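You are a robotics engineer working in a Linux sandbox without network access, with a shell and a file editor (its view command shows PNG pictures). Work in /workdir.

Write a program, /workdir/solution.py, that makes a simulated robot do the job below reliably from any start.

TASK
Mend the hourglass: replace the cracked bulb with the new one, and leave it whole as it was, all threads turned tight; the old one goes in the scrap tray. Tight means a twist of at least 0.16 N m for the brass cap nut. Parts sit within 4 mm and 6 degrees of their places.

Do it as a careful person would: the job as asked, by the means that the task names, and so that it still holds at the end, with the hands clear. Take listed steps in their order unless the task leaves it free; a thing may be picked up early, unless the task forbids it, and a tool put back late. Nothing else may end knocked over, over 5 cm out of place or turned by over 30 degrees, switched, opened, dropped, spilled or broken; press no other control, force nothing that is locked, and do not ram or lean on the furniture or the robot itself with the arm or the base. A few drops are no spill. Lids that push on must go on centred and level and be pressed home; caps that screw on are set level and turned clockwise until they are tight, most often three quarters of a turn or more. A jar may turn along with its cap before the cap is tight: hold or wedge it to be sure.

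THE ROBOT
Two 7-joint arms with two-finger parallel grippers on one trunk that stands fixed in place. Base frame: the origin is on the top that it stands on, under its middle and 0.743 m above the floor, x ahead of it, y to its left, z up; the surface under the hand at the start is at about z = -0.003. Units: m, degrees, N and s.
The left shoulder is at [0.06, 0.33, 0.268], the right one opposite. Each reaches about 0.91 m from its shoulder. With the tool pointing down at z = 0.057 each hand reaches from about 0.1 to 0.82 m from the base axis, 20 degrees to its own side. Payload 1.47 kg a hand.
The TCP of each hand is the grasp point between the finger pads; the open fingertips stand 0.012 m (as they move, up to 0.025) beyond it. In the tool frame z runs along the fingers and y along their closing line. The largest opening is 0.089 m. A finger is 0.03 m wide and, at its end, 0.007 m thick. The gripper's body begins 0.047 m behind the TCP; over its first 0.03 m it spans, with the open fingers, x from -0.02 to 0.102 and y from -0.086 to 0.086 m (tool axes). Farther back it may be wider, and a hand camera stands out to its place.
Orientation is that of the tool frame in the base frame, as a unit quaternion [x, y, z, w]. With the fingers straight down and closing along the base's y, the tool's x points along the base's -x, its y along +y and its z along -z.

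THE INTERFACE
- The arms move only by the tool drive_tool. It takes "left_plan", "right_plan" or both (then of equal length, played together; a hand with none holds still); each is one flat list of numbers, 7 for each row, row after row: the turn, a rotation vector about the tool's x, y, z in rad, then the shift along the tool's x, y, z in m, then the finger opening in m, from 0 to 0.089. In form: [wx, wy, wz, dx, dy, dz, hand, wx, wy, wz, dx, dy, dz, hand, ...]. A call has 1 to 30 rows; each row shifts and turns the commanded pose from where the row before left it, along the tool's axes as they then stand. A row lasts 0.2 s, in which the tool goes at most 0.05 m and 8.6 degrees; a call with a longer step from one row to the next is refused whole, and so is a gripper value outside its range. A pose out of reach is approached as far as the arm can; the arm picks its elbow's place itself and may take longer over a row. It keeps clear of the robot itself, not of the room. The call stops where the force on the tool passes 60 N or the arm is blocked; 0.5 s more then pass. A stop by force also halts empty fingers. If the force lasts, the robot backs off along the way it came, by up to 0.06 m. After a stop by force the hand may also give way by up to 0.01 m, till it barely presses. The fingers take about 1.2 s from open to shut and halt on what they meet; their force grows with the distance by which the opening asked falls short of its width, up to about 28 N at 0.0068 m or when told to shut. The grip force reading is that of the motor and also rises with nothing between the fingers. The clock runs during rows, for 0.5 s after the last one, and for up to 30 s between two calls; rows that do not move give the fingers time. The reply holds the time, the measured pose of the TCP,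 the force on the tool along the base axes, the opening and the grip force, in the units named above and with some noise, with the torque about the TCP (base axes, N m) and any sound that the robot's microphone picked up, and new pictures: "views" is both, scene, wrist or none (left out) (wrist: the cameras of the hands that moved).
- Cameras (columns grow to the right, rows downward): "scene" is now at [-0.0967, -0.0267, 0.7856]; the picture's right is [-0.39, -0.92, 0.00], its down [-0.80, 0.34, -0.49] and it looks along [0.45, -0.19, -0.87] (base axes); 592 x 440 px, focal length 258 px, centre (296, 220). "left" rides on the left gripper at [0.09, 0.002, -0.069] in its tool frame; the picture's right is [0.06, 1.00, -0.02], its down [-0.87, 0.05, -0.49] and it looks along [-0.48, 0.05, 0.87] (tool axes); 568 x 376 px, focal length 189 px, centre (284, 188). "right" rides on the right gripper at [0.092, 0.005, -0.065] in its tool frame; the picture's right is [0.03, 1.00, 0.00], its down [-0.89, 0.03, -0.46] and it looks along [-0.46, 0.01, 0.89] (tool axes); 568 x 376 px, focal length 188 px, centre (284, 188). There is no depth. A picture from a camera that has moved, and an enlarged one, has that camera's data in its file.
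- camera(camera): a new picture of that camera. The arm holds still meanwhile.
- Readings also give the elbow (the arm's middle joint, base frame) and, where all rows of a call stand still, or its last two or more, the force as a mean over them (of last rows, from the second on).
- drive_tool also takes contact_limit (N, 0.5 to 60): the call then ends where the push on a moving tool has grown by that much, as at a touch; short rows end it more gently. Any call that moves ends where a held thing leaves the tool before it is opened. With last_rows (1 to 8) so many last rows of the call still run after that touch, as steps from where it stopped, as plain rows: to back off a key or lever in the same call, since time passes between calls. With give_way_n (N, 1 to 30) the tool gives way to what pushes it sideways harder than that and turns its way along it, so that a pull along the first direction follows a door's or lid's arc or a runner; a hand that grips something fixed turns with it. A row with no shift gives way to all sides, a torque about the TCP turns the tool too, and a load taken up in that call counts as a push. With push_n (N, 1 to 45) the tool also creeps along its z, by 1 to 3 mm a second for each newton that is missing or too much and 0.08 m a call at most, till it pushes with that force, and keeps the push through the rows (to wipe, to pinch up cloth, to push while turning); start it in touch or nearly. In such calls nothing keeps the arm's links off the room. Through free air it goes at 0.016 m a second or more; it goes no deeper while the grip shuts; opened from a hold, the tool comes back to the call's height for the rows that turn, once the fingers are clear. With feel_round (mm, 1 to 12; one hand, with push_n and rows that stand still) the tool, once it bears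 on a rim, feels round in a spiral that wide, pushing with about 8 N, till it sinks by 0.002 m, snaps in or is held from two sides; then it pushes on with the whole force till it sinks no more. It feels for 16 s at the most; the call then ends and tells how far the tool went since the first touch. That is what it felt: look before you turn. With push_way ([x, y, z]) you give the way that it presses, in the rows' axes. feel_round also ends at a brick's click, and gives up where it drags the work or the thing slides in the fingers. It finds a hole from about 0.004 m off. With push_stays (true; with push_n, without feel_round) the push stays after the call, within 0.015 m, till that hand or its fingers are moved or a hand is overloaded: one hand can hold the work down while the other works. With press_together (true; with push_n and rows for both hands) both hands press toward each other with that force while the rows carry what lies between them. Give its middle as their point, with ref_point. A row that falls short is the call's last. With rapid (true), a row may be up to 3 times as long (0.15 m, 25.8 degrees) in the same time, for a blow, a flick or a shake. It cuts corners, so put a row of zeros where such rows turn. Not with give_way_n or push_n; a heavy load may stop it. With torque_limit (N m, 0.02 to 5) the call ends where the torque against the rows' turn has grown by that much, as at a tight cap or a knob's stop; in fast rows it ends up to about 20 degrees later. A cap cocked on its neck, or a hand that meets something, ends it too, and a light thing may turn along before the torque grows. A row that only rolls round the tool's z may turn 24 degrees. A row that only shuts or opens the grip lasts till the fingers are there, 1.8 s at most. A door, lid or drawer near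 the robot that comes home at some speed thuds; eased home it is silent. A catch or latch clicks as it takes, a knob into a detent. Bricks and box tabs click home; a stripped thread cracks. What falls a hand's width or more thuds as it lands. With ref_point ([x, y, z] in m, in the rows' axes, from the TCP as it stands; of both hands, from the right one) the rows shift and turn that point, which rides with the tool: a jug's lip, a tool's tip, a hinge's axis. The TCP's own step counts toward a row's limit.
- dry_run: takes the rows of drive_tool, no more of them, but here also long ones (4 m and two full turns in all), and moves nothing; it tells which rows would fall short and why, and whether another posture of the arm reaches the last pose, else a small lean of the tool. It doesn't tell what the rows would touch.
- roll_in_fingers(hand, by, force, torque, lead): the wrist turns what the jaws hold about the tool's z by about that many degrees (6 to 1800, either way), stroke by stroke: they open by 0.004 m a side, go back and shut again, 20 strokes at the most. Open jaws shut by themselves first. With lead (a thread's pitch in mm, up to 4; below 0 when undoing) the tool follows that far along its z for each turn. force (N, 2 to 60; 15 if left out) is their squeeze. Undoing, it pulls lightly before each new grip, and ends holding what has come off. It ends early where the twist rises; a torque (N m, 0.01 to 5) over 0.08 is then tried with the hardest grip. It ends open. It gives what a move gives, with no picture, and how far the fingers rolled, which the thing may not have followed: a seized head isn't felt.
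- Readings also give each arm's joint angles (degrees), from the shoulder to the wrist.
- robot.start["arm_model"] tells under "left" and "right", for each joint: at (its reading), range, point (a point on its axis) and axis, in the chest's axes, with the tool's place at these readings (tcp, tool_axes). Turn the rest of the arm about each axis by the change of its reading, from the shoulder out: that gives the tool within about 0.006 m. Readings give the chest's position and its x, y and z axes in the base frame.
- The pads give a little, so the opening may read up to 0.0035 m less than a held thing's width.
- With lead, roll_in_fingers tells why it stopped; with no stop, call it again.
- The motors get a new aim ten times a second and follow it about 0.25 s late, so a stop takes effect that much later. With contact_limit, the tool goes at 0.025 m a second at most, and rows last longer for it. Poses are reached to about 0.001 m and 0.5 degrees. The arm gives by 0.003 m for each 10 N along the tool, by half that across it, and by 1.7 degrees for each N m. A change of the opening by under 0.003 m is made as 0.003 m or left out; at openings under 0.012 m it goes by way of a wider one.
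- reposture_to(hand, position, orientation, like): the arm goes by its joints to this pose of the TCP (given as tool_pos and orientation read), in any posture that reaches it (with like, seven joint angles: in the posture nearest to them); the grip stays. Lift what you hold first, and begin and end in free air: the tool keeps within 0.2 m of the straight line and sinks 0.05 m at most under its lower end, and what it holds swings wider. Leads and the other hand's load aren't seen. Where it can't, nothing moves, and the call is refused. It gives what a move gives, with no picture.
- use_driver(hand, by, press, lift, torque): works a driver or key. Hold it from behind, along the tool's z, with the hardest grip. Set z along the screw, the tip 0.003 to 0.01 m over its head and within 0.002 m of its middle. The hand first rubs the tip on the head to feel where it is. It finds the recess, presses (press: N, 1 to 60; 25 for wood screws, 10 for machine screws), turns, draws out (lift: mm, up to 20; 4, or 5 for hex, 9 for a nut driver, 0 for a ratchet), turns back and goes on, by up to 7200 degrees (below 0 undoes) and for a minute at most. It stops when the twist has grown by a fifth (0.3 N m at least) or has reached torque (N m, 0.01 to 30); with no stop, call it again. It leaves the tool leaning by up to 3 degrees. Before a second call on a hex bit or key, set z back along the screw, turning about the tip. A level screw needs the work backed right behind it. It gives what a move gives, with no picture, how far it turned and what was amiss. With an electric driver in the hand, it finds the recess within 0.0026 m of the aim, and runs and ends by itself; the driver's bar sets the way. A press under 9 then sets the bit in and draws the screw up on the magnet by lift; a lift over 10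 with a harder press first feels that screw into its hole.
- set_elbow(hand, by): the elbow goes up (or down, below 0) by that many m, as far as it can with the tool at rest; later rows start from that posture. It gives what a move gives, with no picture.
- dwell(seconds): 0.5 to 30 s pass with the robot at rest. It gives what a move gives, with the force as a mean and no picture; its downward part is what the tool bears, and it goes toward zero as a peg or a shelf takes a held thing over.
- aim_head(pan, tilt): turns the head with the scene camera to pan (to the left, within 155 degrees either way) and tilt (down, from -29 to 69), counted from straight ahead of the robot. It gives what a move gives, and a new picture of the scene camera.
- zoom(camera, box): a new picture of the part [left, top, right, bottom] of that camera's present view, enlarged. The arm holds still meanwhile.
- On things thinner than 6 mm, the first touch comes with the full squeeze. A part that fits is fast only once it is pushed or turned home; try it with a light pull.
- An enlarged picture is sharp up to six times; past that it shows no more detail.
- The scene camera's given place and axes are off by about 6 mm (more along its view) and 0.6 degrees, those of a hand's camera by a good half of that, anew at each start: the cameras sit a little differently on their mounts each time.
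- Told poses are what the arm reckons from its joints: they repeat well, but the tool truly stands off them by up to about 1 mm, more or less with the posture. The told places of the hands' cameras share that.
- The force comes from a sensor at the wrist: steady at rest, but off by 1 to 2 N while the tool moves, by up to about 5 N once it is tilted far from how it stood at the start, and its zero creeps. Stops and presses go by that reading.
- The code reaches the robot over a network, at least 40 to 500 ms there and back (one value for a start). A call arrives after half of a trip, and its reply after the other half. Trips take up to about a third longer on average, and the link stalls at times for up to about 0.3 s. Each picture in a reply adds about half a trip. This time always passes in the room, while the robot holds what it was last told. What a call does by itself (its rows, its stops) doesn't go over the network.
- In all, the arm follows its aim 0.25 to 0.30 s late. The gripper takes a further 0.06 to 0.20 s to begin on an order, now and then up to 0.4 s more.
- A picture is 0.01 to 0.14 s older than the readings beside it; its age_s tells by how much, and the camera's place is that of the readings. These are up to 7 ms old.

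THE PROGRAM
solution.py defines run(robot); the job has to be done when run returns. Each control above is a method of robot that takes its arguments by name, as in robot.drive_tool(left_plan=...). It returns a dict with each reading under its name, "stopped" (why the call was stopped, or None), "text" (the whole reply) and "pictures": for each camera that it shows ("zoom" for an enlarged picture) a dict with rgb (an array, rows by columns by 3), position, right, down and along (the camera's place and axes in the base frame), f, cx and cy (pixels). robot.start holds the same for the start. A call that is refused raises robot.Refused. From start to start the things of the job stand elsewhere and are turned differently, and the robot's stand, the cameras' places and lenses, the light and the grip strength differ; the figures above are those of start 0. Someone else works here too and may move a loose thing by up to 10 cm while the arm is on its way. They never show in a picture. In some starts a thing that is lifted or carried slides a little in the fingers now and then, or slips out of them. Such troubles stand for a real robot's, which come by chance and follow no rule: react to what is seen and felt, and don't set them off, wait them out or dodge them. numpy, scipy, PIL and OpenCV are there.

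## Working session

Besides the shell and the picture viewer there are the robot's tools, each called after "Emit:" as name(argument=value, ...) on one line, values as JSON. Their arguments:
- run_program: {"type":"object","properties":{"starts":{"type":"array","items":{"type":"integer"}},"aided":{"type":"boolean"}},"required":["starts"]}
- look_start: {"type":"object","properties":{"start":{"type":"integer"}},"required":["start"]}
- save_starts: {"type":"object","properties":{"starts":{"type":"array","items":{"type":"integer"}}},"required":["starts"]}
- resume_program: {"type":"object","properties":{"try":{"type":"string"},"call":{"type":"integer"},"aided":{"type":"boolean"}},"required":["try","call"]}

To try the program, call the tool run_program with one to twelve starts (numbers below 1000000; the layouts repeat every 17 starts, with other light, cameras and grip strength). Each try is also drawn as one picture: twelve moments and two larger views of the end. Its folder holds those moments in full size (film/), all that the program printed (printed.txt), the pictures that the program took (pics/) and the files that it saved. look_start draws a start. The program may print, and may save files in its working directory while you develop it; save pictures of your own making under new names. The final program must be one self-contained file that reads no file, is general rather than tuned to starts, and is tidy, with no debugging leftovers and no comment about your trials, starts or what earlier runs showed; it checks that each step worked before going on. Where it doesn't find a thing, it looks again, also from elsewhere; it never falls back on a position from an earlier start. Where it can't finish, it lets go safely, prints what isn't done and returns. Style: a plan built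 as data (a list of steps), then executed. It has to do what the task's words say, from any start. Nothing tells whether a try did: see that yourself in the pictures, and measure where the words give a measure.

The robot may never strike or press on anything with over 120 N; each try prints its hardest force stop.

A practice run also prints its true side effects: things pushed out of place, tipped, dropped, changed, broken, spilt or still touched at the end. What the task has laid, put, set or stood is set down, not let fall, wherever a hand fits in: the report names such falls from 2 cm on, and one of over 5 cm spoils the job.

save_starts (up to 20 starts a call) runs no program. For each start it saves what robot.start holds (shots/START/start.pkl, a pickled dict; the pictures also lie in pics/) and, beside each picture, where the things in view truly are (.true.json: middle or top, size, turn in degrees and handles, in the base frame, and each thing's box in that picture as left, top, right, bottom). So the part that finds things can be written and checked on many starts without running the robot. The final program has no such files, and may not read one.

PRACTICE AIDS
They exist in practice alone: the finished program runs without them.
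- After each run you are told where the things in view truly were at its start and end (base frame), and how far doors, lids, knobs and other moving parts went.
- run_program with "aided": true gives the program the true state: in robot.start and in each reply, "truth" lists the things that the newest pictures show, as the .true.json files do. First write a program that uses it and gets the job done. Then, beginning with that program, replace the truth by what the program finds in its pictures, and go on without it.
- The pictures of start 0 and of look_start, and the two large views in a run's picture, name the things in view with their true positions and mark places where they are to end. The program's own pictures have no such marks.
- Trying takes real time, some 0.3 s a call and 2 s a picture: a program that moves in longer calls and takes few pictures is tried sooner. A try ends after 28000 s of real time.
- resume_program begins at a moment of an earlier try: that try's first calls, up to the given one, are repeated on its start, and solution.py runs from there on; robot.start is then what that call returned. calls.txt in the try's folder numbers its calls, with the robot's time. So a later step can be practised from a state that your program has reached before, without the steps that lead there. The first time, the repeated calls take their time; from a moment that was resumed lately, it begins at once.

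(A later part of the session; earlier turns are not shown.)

```bash
cd /workdir && ls && wc -l dev/*.py
```

```text
build.py
cal.pkl
cal.py
d1.py
d2.py
d3.py
d4.py
d5.py
d6.py
d7.py
d8.py
dev
e1.py
e2.py
e3.py
e4.py
ed.py
ev.py
final_a.py
fp.py
g1.py
g2.py
g3.py
g4.py
g5.py
g6.py
g7.py
g8.py
g9.py
l2.sh
l3.sh
l4.sh
lay.py
lg.py
lib.py
lib_old.py
lib_prev.py
log.txt
lv.sh
m1.sh
mock.py
mont.py
multi.py
pics
pm.py
pv.py
q1.py
runs
s1.py
s2.py
s3.py
s4.py
s5.py
s6.py
sh.sh
shots
solution.py
start0
sv.py
t1.py
t10.py
t2.py
t3.py
t4.py
t5.py
t6.py
t7.py
t8.py
t9.py
tidy.py
tq.py
tq2.py
ty.py
v
vis.py
wk.py
     86 dev/arm1.py
     54 dev/base0.py
    126 dev/explore9.py
    109 dev/p1_geometry.py
     89 dev/p2_shapes.py
    202 dev/p3_vision.py
    183 dev/p4_things.py
    383 dev/p5_arm.py
    303 dev/p6_bench.py
    246 dev/p7_fallen.py
    578 dev/p8_steps.py
     24 dev/shp.py
    130 dev/tail.py
      8 dev/upgrade.py
     32 dev/x1.py
     33 dev/x2.py
     31 dev/x3.py
     13 dev/x4.py
     31 dev/x45.py
     19 dev/x5.py
      5 dev/x6.py
      3 dev/x7.py
     13 dev/xm.py
   2701 total
```

```bash
cd /workdir && cat dev/p7_fallen.py
```

```text
# ---------------------------------------------------------------- parts that have fallen or were moved

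SLANTS = 0, -15, -25                   # how the hand may lean to get in beside something tall


def rests(part, views, places, step, colours=()):
    """For each way in which a part may lie, its best pose on the places and the match; best first."""
    found = []
    for tilt in part.tilts:
        count = int(5 * part.extent * abs(np.sin(np.radians(tilt))) / step) + 1
        for yaw in np.arange(count) * 360 / count:
            pose = part.resting(tipped(yaw, tilt))
            found.append(search(views, part.outline, pose, places + pose.origin, step, colours=colours))
    return sorted(found, key=lambda rest: -rest[1])


def footholds(bench, part, middle):
    """Places around a point on which a part may rest: on the table and on the flat things there."""
    places, exact = around(at_height(middle, bench.table), 0.18, part.step), part is not bench.plate
    uneven = [thing for thing in bench.things.values() if thing.core is None or thing.height > 0.2]
    decks = [places[apart(places, flat) < flat[2]] + (flat[4] - bench.table) * UP
             for flat in bench.bodies(uneven, exact)[len(bench.fixtures):] if flat[2] > 0.015]
    places = np.unique(np.vstack([places, *decks]), axis=0)
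    taken = np.vstack([bench.bodies([part], exact), bench.worker.body[:1], bench.helper.body[:1]])
    return places[gap(placed(drum(4 * MM, 0.01, MM), places, 0), taken) > 0]


def examine(bench, part):
    """Tell from close by whether a part is where it was spotted, and note how it lies."""
    floor, step = part.bottom, 0.6 * part.step
    look = at_height(floor, max(bench.skyline(part), floor[2] + part.height) + LOOK_HEIGHT)
    views = bench.views_from(look, 2, part.middle[None], part.extent + 0.012)
    fits = [fit(views, part.outline, pose, z=3 * MM, tilt=3, yaw=6, spread=step)
            for pose, _ in rests(part, views, around(floor, 0.011, step), step)[:24]]
    part.pose, score = max(fits, key=lambda rest: rest[1])
    if part.askew:
        return score > 0.36
    part.pose = part.pose.upright(floor[2] if abs(part.pose.origin[2] - floor[2]) < 3 * MM else part.pose.origin[2])
    return bench.confirm(part, any_turn=True)


def back_in_seat(bench, part):
    """Tell whether a part that was lost over the stand has fallen into its own place there."""
    play = THREAD * (part in bench.nuts)
    seat = bench.stand.pose.shifted(part.seat + play * UP)
    if apart(part.pose.origin, seat.origin) < 0.05:
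        part.pose = seat
        pose = bench.measure(part)
        if pose and np.all(np.abs(pose.origin - seat.origin) < 3 * MM + play * UP):
            part.mounted, part.rise = True, float(np.clip(play + pose.origin[2] - seat.origin[2], 0, play))
            bench.place_stand(bench.stand.pose)
    return part.mounted


def hunt(bench, part, last):
    """Search the table for a part, first around its last place and then farther and farther out."""
    tried, colours = [np.zeros(3)], [colour for colour in part.colours if colour[0] is not WOOD]
    others = np.array([other.middle for other in bench.parts if not other.lost])
    middles = grid((0.18, -0.55), (0.45, 0.6), 0.22, bench.table)
    middles = middles[apart(middles, bench.worker.shoulder) < 0.75]
    for middle in (last, *middles[np.argsort(apart(middles, last))]):
        with suppress(Trouble):
            views = bench.wide_views(np.clip(middle[:2], *WORK_AREA))
            places = footholds(bench, part, middle)
            for reach, least in ((0.09, 2 * part.sure), *[(0.3, part.sure)] * 3):
                fresh = places[(apart(places[:, None], tried).min(1) > 0.015) & (apart(places, middle) < reach)]
                pose, score = rests(part, views, fresh, part.step, colours)[0]
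                if score > least:
                    part.pose = pose
                    tried.append(part.middle)
                    if examine(bench, part) and np.linalg.norm(others - part.middle, axis=1).min() > 0.01:
                        return True
    return False


def locate(bench, part):
    """Find a loose part exactly, wherever and however it lies."""
    last = part.pose
    if part.lost or part.askew or not bench.confirm(part):
        part.lost = True
        if not (back_in_seat(bench, part) or hunt(bench, part, last.origin)):
            part.pose = last
            raise Trouble(f'the {part.name} is nowhere to be seen')
        alike = [part.pose.axes @ turned(turn * UP) for turn in (0, 120, 240)]
        part.lost, part.pose.axes = False, max(alike, key=lambda axes: axes[:, 0] @ last.axes[:, 0])


def is_handy(bench, part):
    """Whether a part is in its seat, or stands where the hand gets at it from straight above."""
    bench.worker.opening = part.span + SLACK
    return part.mounted or not part.askew and bench.twist_room(part.grasp, [part]).max() > 4 * MM


def approaches(bench, part):
    """Ways for the hand to come down on a part: how good each is, its top and its end."""
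    arm, axis = bench.worker, part.pose.axes[:, 2]
    obstacles, slope = bench.obstacles([part], exact=True), apart(axis, UP)
    if part.height * slope > 0.05:     # a bulb on its side is taken across either of its chambers
        holds = product((part.grip, LOWER_CHAMBER), (0, 20, -20, 35, -35, 180, 160, -160, 145, -145))
    else:
        holds = product((part.grip,), range(-180, 180, 15))
    for (grip, aside), lean in product(holds, SLANTS):
        axes = downward(heading(axis) + aside, lean)
        tips = part.grasp_at(grip) - (fingertip(part.span) - 0.014 * abs(axes[2, 0])) * UP
        goal = Pose(tips, axes).shifted(-fingertip(part.span) * UP)
        high = goal.shifted((goal.origin[2] - LEANING_HEIGHT) * UP)
        points = np.linspace(high.origin, goal.origin, 12)
        twists = arm.twist_for(points, goal.yaw)
        misfit = ((2e-5 * abs(aside) + 4 * MM * abs(toward(aside)[1])) * slope + 2e-4 * abs(lean)
                  + 1e-6 * abs(twists[0]) + 6 * MM * (grip < part.grip))
        if np.abs(twists).max() < 160 and arm.reaches(high):
            yield min(arm.room(points, twists, obstacles, lean).min(), 8 * MM) - misfit, high, goal


def clear_around(bench, part):
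    """Move the loose parts away that stand next to a part."""
    for other in bench.parts:
        if not (other in (part, bench.old_bulb) or other.mounted) and apart(other.pose.origin, part.grasp) < 0.13:
            locate(bench, other)
            if is_handy(bench, other):
                bench.pick(other)
                lay_aside(bench)


def gather(bench, part):
    """Pick up a part that lies askew or in a tight spot, if possible with the camera toward its top."""
    arm = bench.worker
    arm.opening = part.span + SLACK
    merit, high, goal = max(approaches(bench, part), key=lambda way: way[0], default=(-1, None, None))
    if merit < -0.016:
        clear_around(bench, part)
        raise Trouble(f'the hand does not get at the {part.name}')
    bench.go(high.origin, arm.twist_for(high.origin, goal.yaw))
    arm.move(arm.line(high))
    arm.settle(high)
    if arm.creep(goal.origin[2], 3, 5 * MM) and arm.position[2] > goal.origin[2] + 4 * MM:
        arm.bar(goal)
        raise Trouble(f'something is in the way of the fingers at the {part.name}')
    arm.play(arm.fingers(0.0))
    arm.lift(part, 0.03)
    arm.unlean()


def can_lean(bench, way, twist):
    """Whether the working arm gets through these poses and keeps clear of everything."""
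    arm = bench.worker
    joints = arm.natural_joints(way[0].origin, twist)
    for pose in way:
        joints = arm.chain.solve(pose, joints)
        if joints is None or joints[3] > 168 or abs(joints[2]) > 60:
            return False
        if gap(arm.chain.body(joints)[6:-4], bench.obstacles()[:-1]) < CLEARANCE / 2:
            return False
    return True


def lay_down(bench, place, twist, lean):
    """Let the load down with its middle over a place and the hand leaning, if the arm can."""
    arm, part = bench.worker, bench.worker.load
    hand = arm.pose_for(place, twist, lean)
    goal = place + part.resting(hand.axes @ arm.held.axes).origin - hand.axes @ arm.held.origin
    high = Pose(at_height(goal, LEANING_HEIGHT), hand.axes)
    twist = arm.twist_for(goal, arm.azimuth(place) + twist)
    way = [arm.pose_for(high.origin, twist, lean / 2), high, Pose(goal + 0.025 * UP, hand.axes)]
    if abs(twist) > TWISTS[-1] or not can_lean(bench, way, twist):
        return False
    bench.go(high.origin, twist)
    if not arm.can_follow([high, Pose(goal, hand.axes)]):
        return False
    for pose in way[1:]:
        arm.move(arm.line(pose, ROW_SHIFT / 2))
    arm.creep(goal[2] - 0.015, 2.5, 1.5 * MM)
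    arm.let_go()
    part.lost = True
    arm.creep(arm.position[2] + 0.05, 8, 5 * MM)
    arm.move(arm.line(high, ROW_SHIFT / 2))
    arm.unlean()
    return True


def stand_up(bench):
    """Set the load down in the open, with the hand leaning so that it comes as near upright as may be."""
    arm, part = bench.worker, bench.worker.load
    axis = arm.held.axes[:, 2]
    wanted = wrap(np.degrees(np.arctan2(axis[0], -axis[2])) - 20) + 20
    awkward = wanted < -45 or (fingertip(part.span) * UP - arm.held.origin) @ axis < part.grip - 0.04
    lean = 0.0 if awkward else min(wanted, 95 if part.grip > 0.09 else 50)
    places = bench.free_places(part.extent + 0.01, part.grip + fingertip(0.0))[:200:8]
    options = list(product(places, (100, -100, 130, -130) if awkward else (70, -70, 100, -100, 35, -35, 0)))
    for place, twist in options:
        room = arm.room(place + (part.grip + 0.02) * UP, twist, bench.obstacles(), lean)
        if room > CLEARANCE and lay_down(bench, place, twist, lean):
            return
    if not any(lay_down(bench, place, twist, 0.0) for place, twist in options):
        raise Trouble(f'there is no room to lay the {part.name} down')


def lay_aside(bench):
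    """Set the load down where it is easy to pick up again."""
    arm = bench.worker
    bench.straighten()
    if arm.load.askew:
        stand_up(bench)
    else:
        bench.set_down(bench.free_places(arm.load.bulk[0, 2], arm.held.origin[2])[0])


def retrieve(bench, part):
    """Find a loose part and, where it lies askew or in a tight spot, stand it up in the open."""
    for _ in range(6):
        locate(bench, part)
        if is_handy(bench, part):
            return
        gather(bench, part)
        lay_aside(bench)
    raise Trouble(f'the {part.name} does not stay upright')


def is_mounted(bench, part):
    """Whether a part is in its place in the stand. A loose one is found and made ready to pick up."""
    if not part.mounted:
        retrieve(bench, part)
    return part.mounted


def free_hand(bench):
    """Get the working hand empty and clear."""
    arm, part = bench.worker, bench.worker.load
    if part:
        arm.creep(arm.position[2] + 0.02, 8, 3 * MM)
        arm.unlean()
        lay_aside(bench)
        part.lost = True
    arm.let_go()
    arm.unlean()
    with suppress(Trouble):
        arm.rise(LEANING_HEIGHT)


def let_down(bench):
    """As a last resort, lower the load right where it is till it bears, and let go of it."""
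    arm = bench.worker
    if arm.load:
        arm.creep(bench.table + fingertip(0.0), 2.5, 4 * MM)
        arm.let_go()
        free_hand(bench)
```

```bash
cd /workdir && cat dev/p5_arm.py
```

```text
# ---------------------------------------------------------------- arms
# A hand that points down is placed by its TCP and its twist: the heading of its camera's side,
# counted from the line that runs from the shoulder through the TCP.

ROW_SHIFT, ROW_TURN, ROW_ROLL, ROWS_IN_A_CALL = 0.04, 8.0, 23.9, 30
CARE = 2.5                             # how many times slower the hand goes across with a load
HEAVY = 7.0                            # in N: more than any part weighs, less than the stand
SLACK = 0.013                          # how much wider than a thing the fingers open
TWISTS = np.arange(-152.0, 153.0, 8.0)
CLEARANCE = 0.015
CEILING, LEANING_HEIGHT = 0.43, 0.27
HAND_LENGTH = 0.247                    # from the wrist to the TCP
FOLDED = 0.18                          # with the wrist nearer than this to the shoulder, the arm jams
LOOKOUT = np.array([0.0, -31.0, 0.0, 113.0, 0.0, 98.0, 0.0])


class Link:
    """The robot, with its latest readings."""

    def __init__(self, robot):
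        self.robot = robot
        self.readings = dict(robot.start)

    def call(self, control, **arguments):
        plain = {name: np.asarray(value).tolist() for name, value in arguments.items()}
        try:
            reply = getattr(self.robot, control)(**plain)
        except self.robot.Refused as refusal:
            raise Trouble(f'the robot refused {control} ({refusal})') from refusal
        self.readings.update(reply)
        return reply

    def scene_view(self):
        return View(self.call('aim_head', pan=0, tilt=62)['pictures']['scene'])


class Chain:
    """The joints and links of an arm."""

    def __init__(self, model, chest):
        self.rest = np.array(model['at'])
        self.low, self.high = np.transpose(model['range']) + [[8], [-8]]
        self.pivots = np.array(model['point']) + chest
        self.spindles = np.array(model['axis']) / np.linalg.norm(model['axis'], axis=1, keepdims=True)
        self.tool = Pose(np.array(model['tcp']) + chest, turned(turn_of(np.transpose(model['tool_axes']))))

    def forward(self, joints):
        """The tool's pose, and a point on each joint's axis and its direction."""
        link, pivots, spindles = Pose(np.zeros(3), np.eye(3)), [], []
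        turns = turned(self.spindles * (joints - self.rest)[:, None])
        for pivot, spindle, turn in zip(self.pivots, self.spindles, turns):
            pivots.append(link.point(pivot))
            spindles.append(link.axes @ spindle)
            link = link.carrying(Pose(pivot - turn @ pivot, turn))
        return link.carrying(self.tool), np.array(pivots), np.array(spindles)

    def solve(self, goal, joints):
        """Joint angles near the given ones that bring the tool to a pose, or None."""
        for _ in range(60):
            tool, pivots, spindles = self.forward(joints)
            miss = np.concatenate([goal.origin - tool.origin, 0.2 * np.radians(turn_of(goal.axes @ tool.axes.T))])
            if np.linalg.norm(miss) < MM:
                return joints
            slopes = np.hstack([np.cross(spindles, tool.origin - pivots), 0.2 * spindles])
            move = np.degrees(slopes @ np.linalg.solve(slopes.T @ slopes + 1e-3 * np.eye(6), miss))
            joints = np.clip(joints + move * min(1, 20 / np.abs(move).max()), self.low, self.high)
        return None

    def body(self, joints):
        """The room that the arm takes up, from its foot to its fingers."""
        tool, (_, shoulder, upper, elbow, wrist, _, flange), spindles = self.forward(joints)
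        bulge = shoulder + 0.06 * spindles[1]
        hand = [((0, 0, 0), 0.022), ((0, 0, -0.06), 0.04), ((0.08, 0, -0.08), 0.035), ((0, 0, -0.13), 0.05)]
        return np.vstack([drum(0.068, shoulder[2] + 0.05, -0.02, shoulder), drum(0.1, 0.02, -0.02, shoulder),
                          *(ball(point, 0.055) for point in np.linspace(bulge, upper, 4)), ball(elbow, 0.09),
                          *(ball(point, 0.07) for point in np.linspace(elbow, wrist, 5)[1:]), ball(flange, 0.05),
                          *(ball(tool.point(point), radius) for point, radius in hand)])


class Arm:
    def __init__(self, link, side):
        self.link, self.side = link, side
        self.chain = Chain(link.readings['arm_model'][side], link.readings['chest position'])
        self.shoulder = self.chain.pivots[1]
        self.aim = self.tool           # the commanded pose, from which the next rows start
        self.opening = 0.088
        self.mount_error = np.zeros(6)
        self.first_view = self.view()
        self.rest = LOOKOUT            # its posture while the other arm works
        self.barred = []               # places that its camera did not get to
        self.load = None               # the thing in the fingers
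        self.held = None               # its pose in the tool's frame

    # ---- where it is

    def reading(self, name):
        return np.array(self.link.readings[f'{self.side}_{name}'], float)

    @property
    def position(self):
        return self.reading('tool_pos')

    @property
    def tool(self):
        return Pose(self.position, Rotation.from_quat(self.reading('orientation')).as_matrix())

    @property
    def twist(self):
        return self.twist_for(self.position, self.tool.yaw)

    @property
    def body(self):
        return self.chain.body(self.reading('joint angles'))

    def azimuth(self, point):
        return heading(point - self.shoulder)

    def twist_for(self, point, yaw):
        return wrap(yaw - self.azimuth(point))

    def pose_for(self, point, twist, *slant):
        return Pose(point, downward(self.azimuth(point) + twist, *slant))

    def natural_joints(self, point, twist):
        """Rough joint angles for a place and twist, with the elbow over the line to the hand."""
        sign = self.chain.spindles[0, 2]
        return np.array([sign * self.azimuth(point), 0, 0, 120, 0, 60, -sign * twist])

    def reach(self, height):
        """How far from the shoulder the TCP gets at this height, pointing down."""
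        return 0.076 + np.sqrt(0.63 ** 2 - (height + HAND_LENGTH - self.shoulder[2]) ** 2)

    def reaches(self, pose):
        wrist = pose.point(-HAND_LENGTH * UP)
        return FOLDED < apart(wrist, self.shoulder) < self.reach(wrist[2] - HAND_LENGTH)

    def hand_bulk(self, *slant):
        """The room that the hand and its load take up, counted from the TCP."""
        half = (self.load.width if self.load else self.opening) / 2
        pairs = [(0.009, half + 0.005, 0.008, 0.02, -0.025), (-0.009, half + 0.005, 0.008, 0.02, -0.025),
                 (0, half + 0.014, 0.022, 0.05, 0.012), (0, 0.035, 0.032, 0.11, 0.047)]
        bulk = np.vstack([*(drum(*size, (x, side * y)) for x, y, *size in pairs for side in (-1, 1)),
                          *(drum(0.046, z + 0.04, z) for z in np.arange(0.06, 0.29, 0.04)),
                          drum(0.036, 0.115, 0.047, (0.078, 0))])
        centres = np.column_stack([bulk[:, :2], bulk[:, 3:].mean(1)])
        bulk += (centres @ downward(0) @ downward(0, *slant).T - centres)[:, [0, 1, 1, 2, 2]]
        if self.load:
            return np.vstack([bulk, self.load.body(Pose(np.zeros(3), downward(0, *slant)).carrying(self.held))])
        return bulk

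    def room(self, points, twists, obstacles, *slant):
        """The gap between the hand and the obstacles at these places and twists."""
        return gap(placed(self.hand_bulk(*slant), points, self.azimuth(points) + twists), obstacles)

    # ---- seeing

    def view(self, points=None, margin=0.0):
        """A picture from the hand's camera, enlarged around the points if there are any."""
        if points is None:
            picture = self.link.call('camera', camera=self.side)['pictures'][self.side]
        else:
            camera = self.first_view
            camera.correct(self.mount_error)
            points = camera.tool.point((points - self.position) @ self.tool.axes)
            size = np.array(camera.clear.shape[::-1])
            pixels = np.clip(camera.project(points), 0, size)
            span = np.ptp(pixels, axis=0) + 2.4 * margin / camera.pixel_size(points.mean(0))
            half = size / 2 * np.clip((span / size).max(), 1 / 6, 1)
            middle = np.clip((pixels.min(0) + pixels.max(0)) / 2, half, size - half)
            box = np.round([*middle - half, *middle + half]).astype(int)
            picture = self.link.call('zoom', camera=self.side, box=box)['pictures']['zoom']
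        return View(picture, self.tool, float(self.reading('width')), self.mount_error)

    # ---- moving

    def row(self, turn=(0, 0, 0), shift=(0, 0, 0)):
        return np.round([*np.radians(turn), *shift, self.opening], 7)

    def rows_through(self, poses):
        steps = [pose.seen_from(before) for before, pose in zip([self.aim, *poses], poses)]
        return [self.row(turn_of(step.axes), step.origin) for step in steps]

    def play(self, rows, **options):
        """Run the rows; gives why the robot stopped short, or None."""
        for first in range(0, len(rows), ROWS_IN_A_CALL):
            part = rows[first:first + ROWS_IN_A_CALL]
            stopped = self.link.call('drive_tool', **{f'{self.side}_plan': np.ravel(part)}, **options)['stopped']
            for row in part:
                self.aim = self.tool if stopped else self.aim.carrying(Pose(row[3:6], turned(np.degrees(row[:3]))))
            self.track_load('left the tool' in (stopped or ''))
            if stopped:
                return stopped
        return None

    def move(self, poses):
        """Go through the poses, in free air."""
        for _ in range(2):
            stopped = self.play(self.rows_through(poses))
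            miss = poses[-1].seen_from(self.tool)
            distance, angle = np.linalg.norm(miss.origin), np.linalg.norm(turn_of(miss.axes))
            if distance > 2 * MM or angle > 0.8:
                self.aim = self.tool
            if stopped or distance > 0.03 or angle > 10:
                break
            if distance < 6 * MM:
                return
            poses = self.line(poses[-1])
        self.bar(poses[-1])
        raise FellShort(f'the {self.side} arm fell short ({stopped or "out of reach"})')

    def bar(self, pose):
        """Note a pose that did not work out, so that the next try has the camera on another side."""
        self.barred.append(ball(pose.point([0.1, 0, -0.08]), 0.01))

    def line(self, goal, step=ROW_SHIFT):
        """Poses on the straight way to a pose."""
        way = goal.seen_from(self.aim)
        turn = turn_of(way.axes)
        count = int(max(np.linalg.norm(way.origin) / step, np.linalg.norm(turn) / ROW_TURN)) + 1
        return [self.aim.carrying(Pose(share * way.origin, turned(share * turn)))
                for share in np.arange(1, count + 1) / count]

    def rise(self, height):
        if self.position[2] < height - 5 * MM:
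            self.follow([(at_height(self.position, height), self.twist)])

    def backed_off(self, height):
        """The aim, moved to a height: along the fingers where they slant a little, else plumb."""
        way = self.aim.axes[:, 2] if 150 < self.aim.tilt < 172 else UP
        return Pose(self.aim.origin + (height - self.aim.origin[2]) * way / way[2], self.aim.axes)

    def unlean(self):
        """Lift a leaning hand clear, and point its fingers down again."""
        if self.aim.tilt < 176:
            height, axes = max(LEANING_HEIGHT, self.position[2]), downward(heading(self.aim.axes[:, 1]) + 90)
            with suppress(FellShort):
                self.move(self.line(self.backed_off(height), ROW_SHIFT / 2))
            self.move(self.line(Pose(at_height(self.aim.origin, height), axes), ROW_SHIFT / 2))

    def settle(self, goal):
        """Take out what is left between the tool and a pose close by."""
        for _ in range(3):
            if np.linalg.norm((goal.origin - self.position) * [1, 1, 0.6]) > 0.7 * MM:
                self.aim = Pose(0.3 * self.aim.origin + 0.7 * self.position, self.aim.axes)
                self.move(self.line(goal))

    def creep(self, height, limit, step):
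        """Go up or down to a height, or till something is met; tells whether it was."""
        for attempt in range(5):
            start = self.position
            if not self.play(self.rows_through(self.line(self.backed_off(height), step)), contact_limit=limit):
                return False
            if attempt and abs(self.position[2] - start[2]) < 1.5 * MM:
                break
        return True

    def roll(self, by, rise=0.0, rate=ROW_ROLL):
        """Rows that raise the twist by an angle while the tool rises."""
        count = max(int(np.ceil(abs(by) / rate)), 1)
        return [self.row((0, 0, -by / count), (0, 0, -rise / count))] * count

    def course(self, stops):
        """Places and twists, one for each row, that swing about the shoulder through the stops."""
        polar = [(self.azimuth(point), apart(point, self.shoulder), point[2], twist) for point, twist in stops]
        steps = polar[:1]
        for start, end in zip(np.array(polar), np.array(polar[1:])):
            swing, out, rise, twist = end - start
            across = np.hypot(np.radians(swing) * max(start[1], end[1]), out)
            length = np.hypot(across * (CARE if self.load else 1), rise)
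            count = int(np.ceil(max(length / ROW_SHIFT, abs(swing) / ROW_TURN, abs(twist) / 360)))
            rest = swing + twist - np.clip(swing + twist, -ROW_TURN * count, ROW_TURN * count)
            arrived = end - [0, 0, 0, rest]
            steps += [*np.linspace(start, arrived, count + 1)[1:],
                      *np.linspace(arrived, end, int(np.ceil(abs(rest) / ROW_ROLL)) + 1)[1:]]
        azimuths, radii, heights, twists = np.transpose(steps[1:] or steps)
        radii = np.minimum(radii, self.reach(heights))
        return at_height(self.shoulder, 0) + radii[:, None] * toward(azimuths) + heights[:, None] * UP, twists

    def follow(self, stops):
        start = self.aim.origin, self.twist_for(self.aim.origin, self.aim.yaw)
        self.move([self.pose_for(*step) for step in (start, *zip(*self.course([start, *stops])))])

    def travel(self, goal, twist, obstacles):
        """Rise as far as needed to clear the obstacles, go across and come down to the goal."""
        start, first = self.aim.origin, self.twist_for(self.aim.origin, self.aim.yaw)
        ends = np.array([at_height(start, CEILING), at_height(goal, CEILING)])
        needed = min(CLEARANCE, self.room(ends, np.array([first, twist]), obstacles).min() - MM)
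        lowest = max(min(start[2], CEILING), goal[2])
        middle = (start + goal) / 2
        turning_places = [None, start, goal, middle, middle + [0.1, 0, 0], self.shoulder + [0.38, 0, 0]]
        routes = product(np.arange(lowest, max(lowest, CEILING) + 0.01, 0.012), turning_places)

        def length(route):
            return 2 * route[0] + apart(start if route[1] is None else route[1], ends).sum()

        best, best_room = None, 0.0
        for height, via in sorted(routes, key=lambda route: round(length(route), 4)):
            detour = [] if via is None else [(via, first), (via, twist)]
            across = [(at_height(point, height), roll) for point, roll in [(start, first), *detour, (goal, twist)]]
            room = self.room(*self.course(across), obstacles).min()
            if room > best_room:
                best, best_room = across, room
            if best and best_room >= needed:
                break
        if not best:
            raise Trouble('there is no clear way for the hand')
        self.follow([*best, (goal, twist)])

    def reposture(self, joints):
        tool = self.chain.forward(joints)[0]
        stopped = self.link.call('reposture_to', hand=self.side, position=tool.origin, like=joints,
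                                 orientation=Rotation.from_matrix(tool.axes).as_quat())['stopped']
        self.aim = self.tool
        if stopped:
            raise FellShort(f'the {self.side} arm fell short ({stopped})')

    def straighten(self, obstacles):
        """Where the elbow has wandered off to one side, bring it back over the line to the hand."""
        for share in (1, 0.5, 1):
            joints = self.reading('joint angles')
            if abs(joints[2]) < (55 if self.load else 30):
                return
            with suppress(FellShort):
                self.rise(0.25 - self.hand_bulk()[:, 3].min())
            upright = self.natural_joints(self.position, self.twist)
            joints = self.chain.solve(self.aim, joints + share * (upright - joints))
            if joints is not None and self.room_on_way(joints, obstacles) > CLEARANCE:
                with suppress(Trouble):
                    self.reposture(joints)

    def room_on_way(self, joints, obstacles):
        """The gap between the arm and the obstacles on its way to these joint angles."""
        way = np.linspace(self.reading('joint angles'), joints, 9)[1:]
        return gap(np.array([self.chain.body(step)[3:] for step in way]), obstacles).min()

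    def can_follow(self, poses):
        reply = self.link.call('dry_run', **{f'{self.side}_plan': np.ravel(self.rows_through(poses))})
        return 'fall short' not in reply['text']

    # ---- holding

    def fingers(self, opening):
        """Rows that bring the fingers to an opening."""
        self.opening = opening
        return [self.row()] * 2

    def pinches(self, thing):
        return abs(self.reading('width') - thing.span) < 2.5 * MM + 0.04 * thing.width

    def close_on(self, thing):
        self.play(self.fingers(0.0))
        if not self.pinches(thing):
            thing.lost = not thing.mounted
            raise Trouble(f'the fingers missed the {thing.name}')

    def carry(self, thing):
        self.load, self.held, thing.mounted = thing, thing.pose.seen_from(self.tool), False
        self.held.origin[1] -= np.clip(self.held.point(thing.grip * UP)[1], -SLACK / 2, SLACK / 2)

    def lift(self, thing, by):
        """Take up the thing in the fingers, unless it is stuck or something heavy hangs on it."""
        start = self.position[2]
        self.carry(thing)
        if self.creep(start + by, HEAVY, 3 * MM) or self.reading('force')[2] < -HEAVY:
            self.creep(start, 2 * HEAVY, 2 * MM)
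            self.let_go()
            raise Trouble(f'the {thing.name} does not come up')

    def track_load(self, slipping=False):
        thing = self.load
        if thing:
            thing.pose = self.tool.carrying(self.held)
            if self.reading('width') < (0.7 if slipping else 0.3) * thing.width:
                self.load, thing.lost = None, True
                raise Trouble(f'the {thing.name} slipped out of the fingers')

    def let_go(self):
        self.load = None
        if self.opening == 0.0:
            self.play(self.fingers(min(float(self.reading('width')) + SLACK, 0.088)))
```

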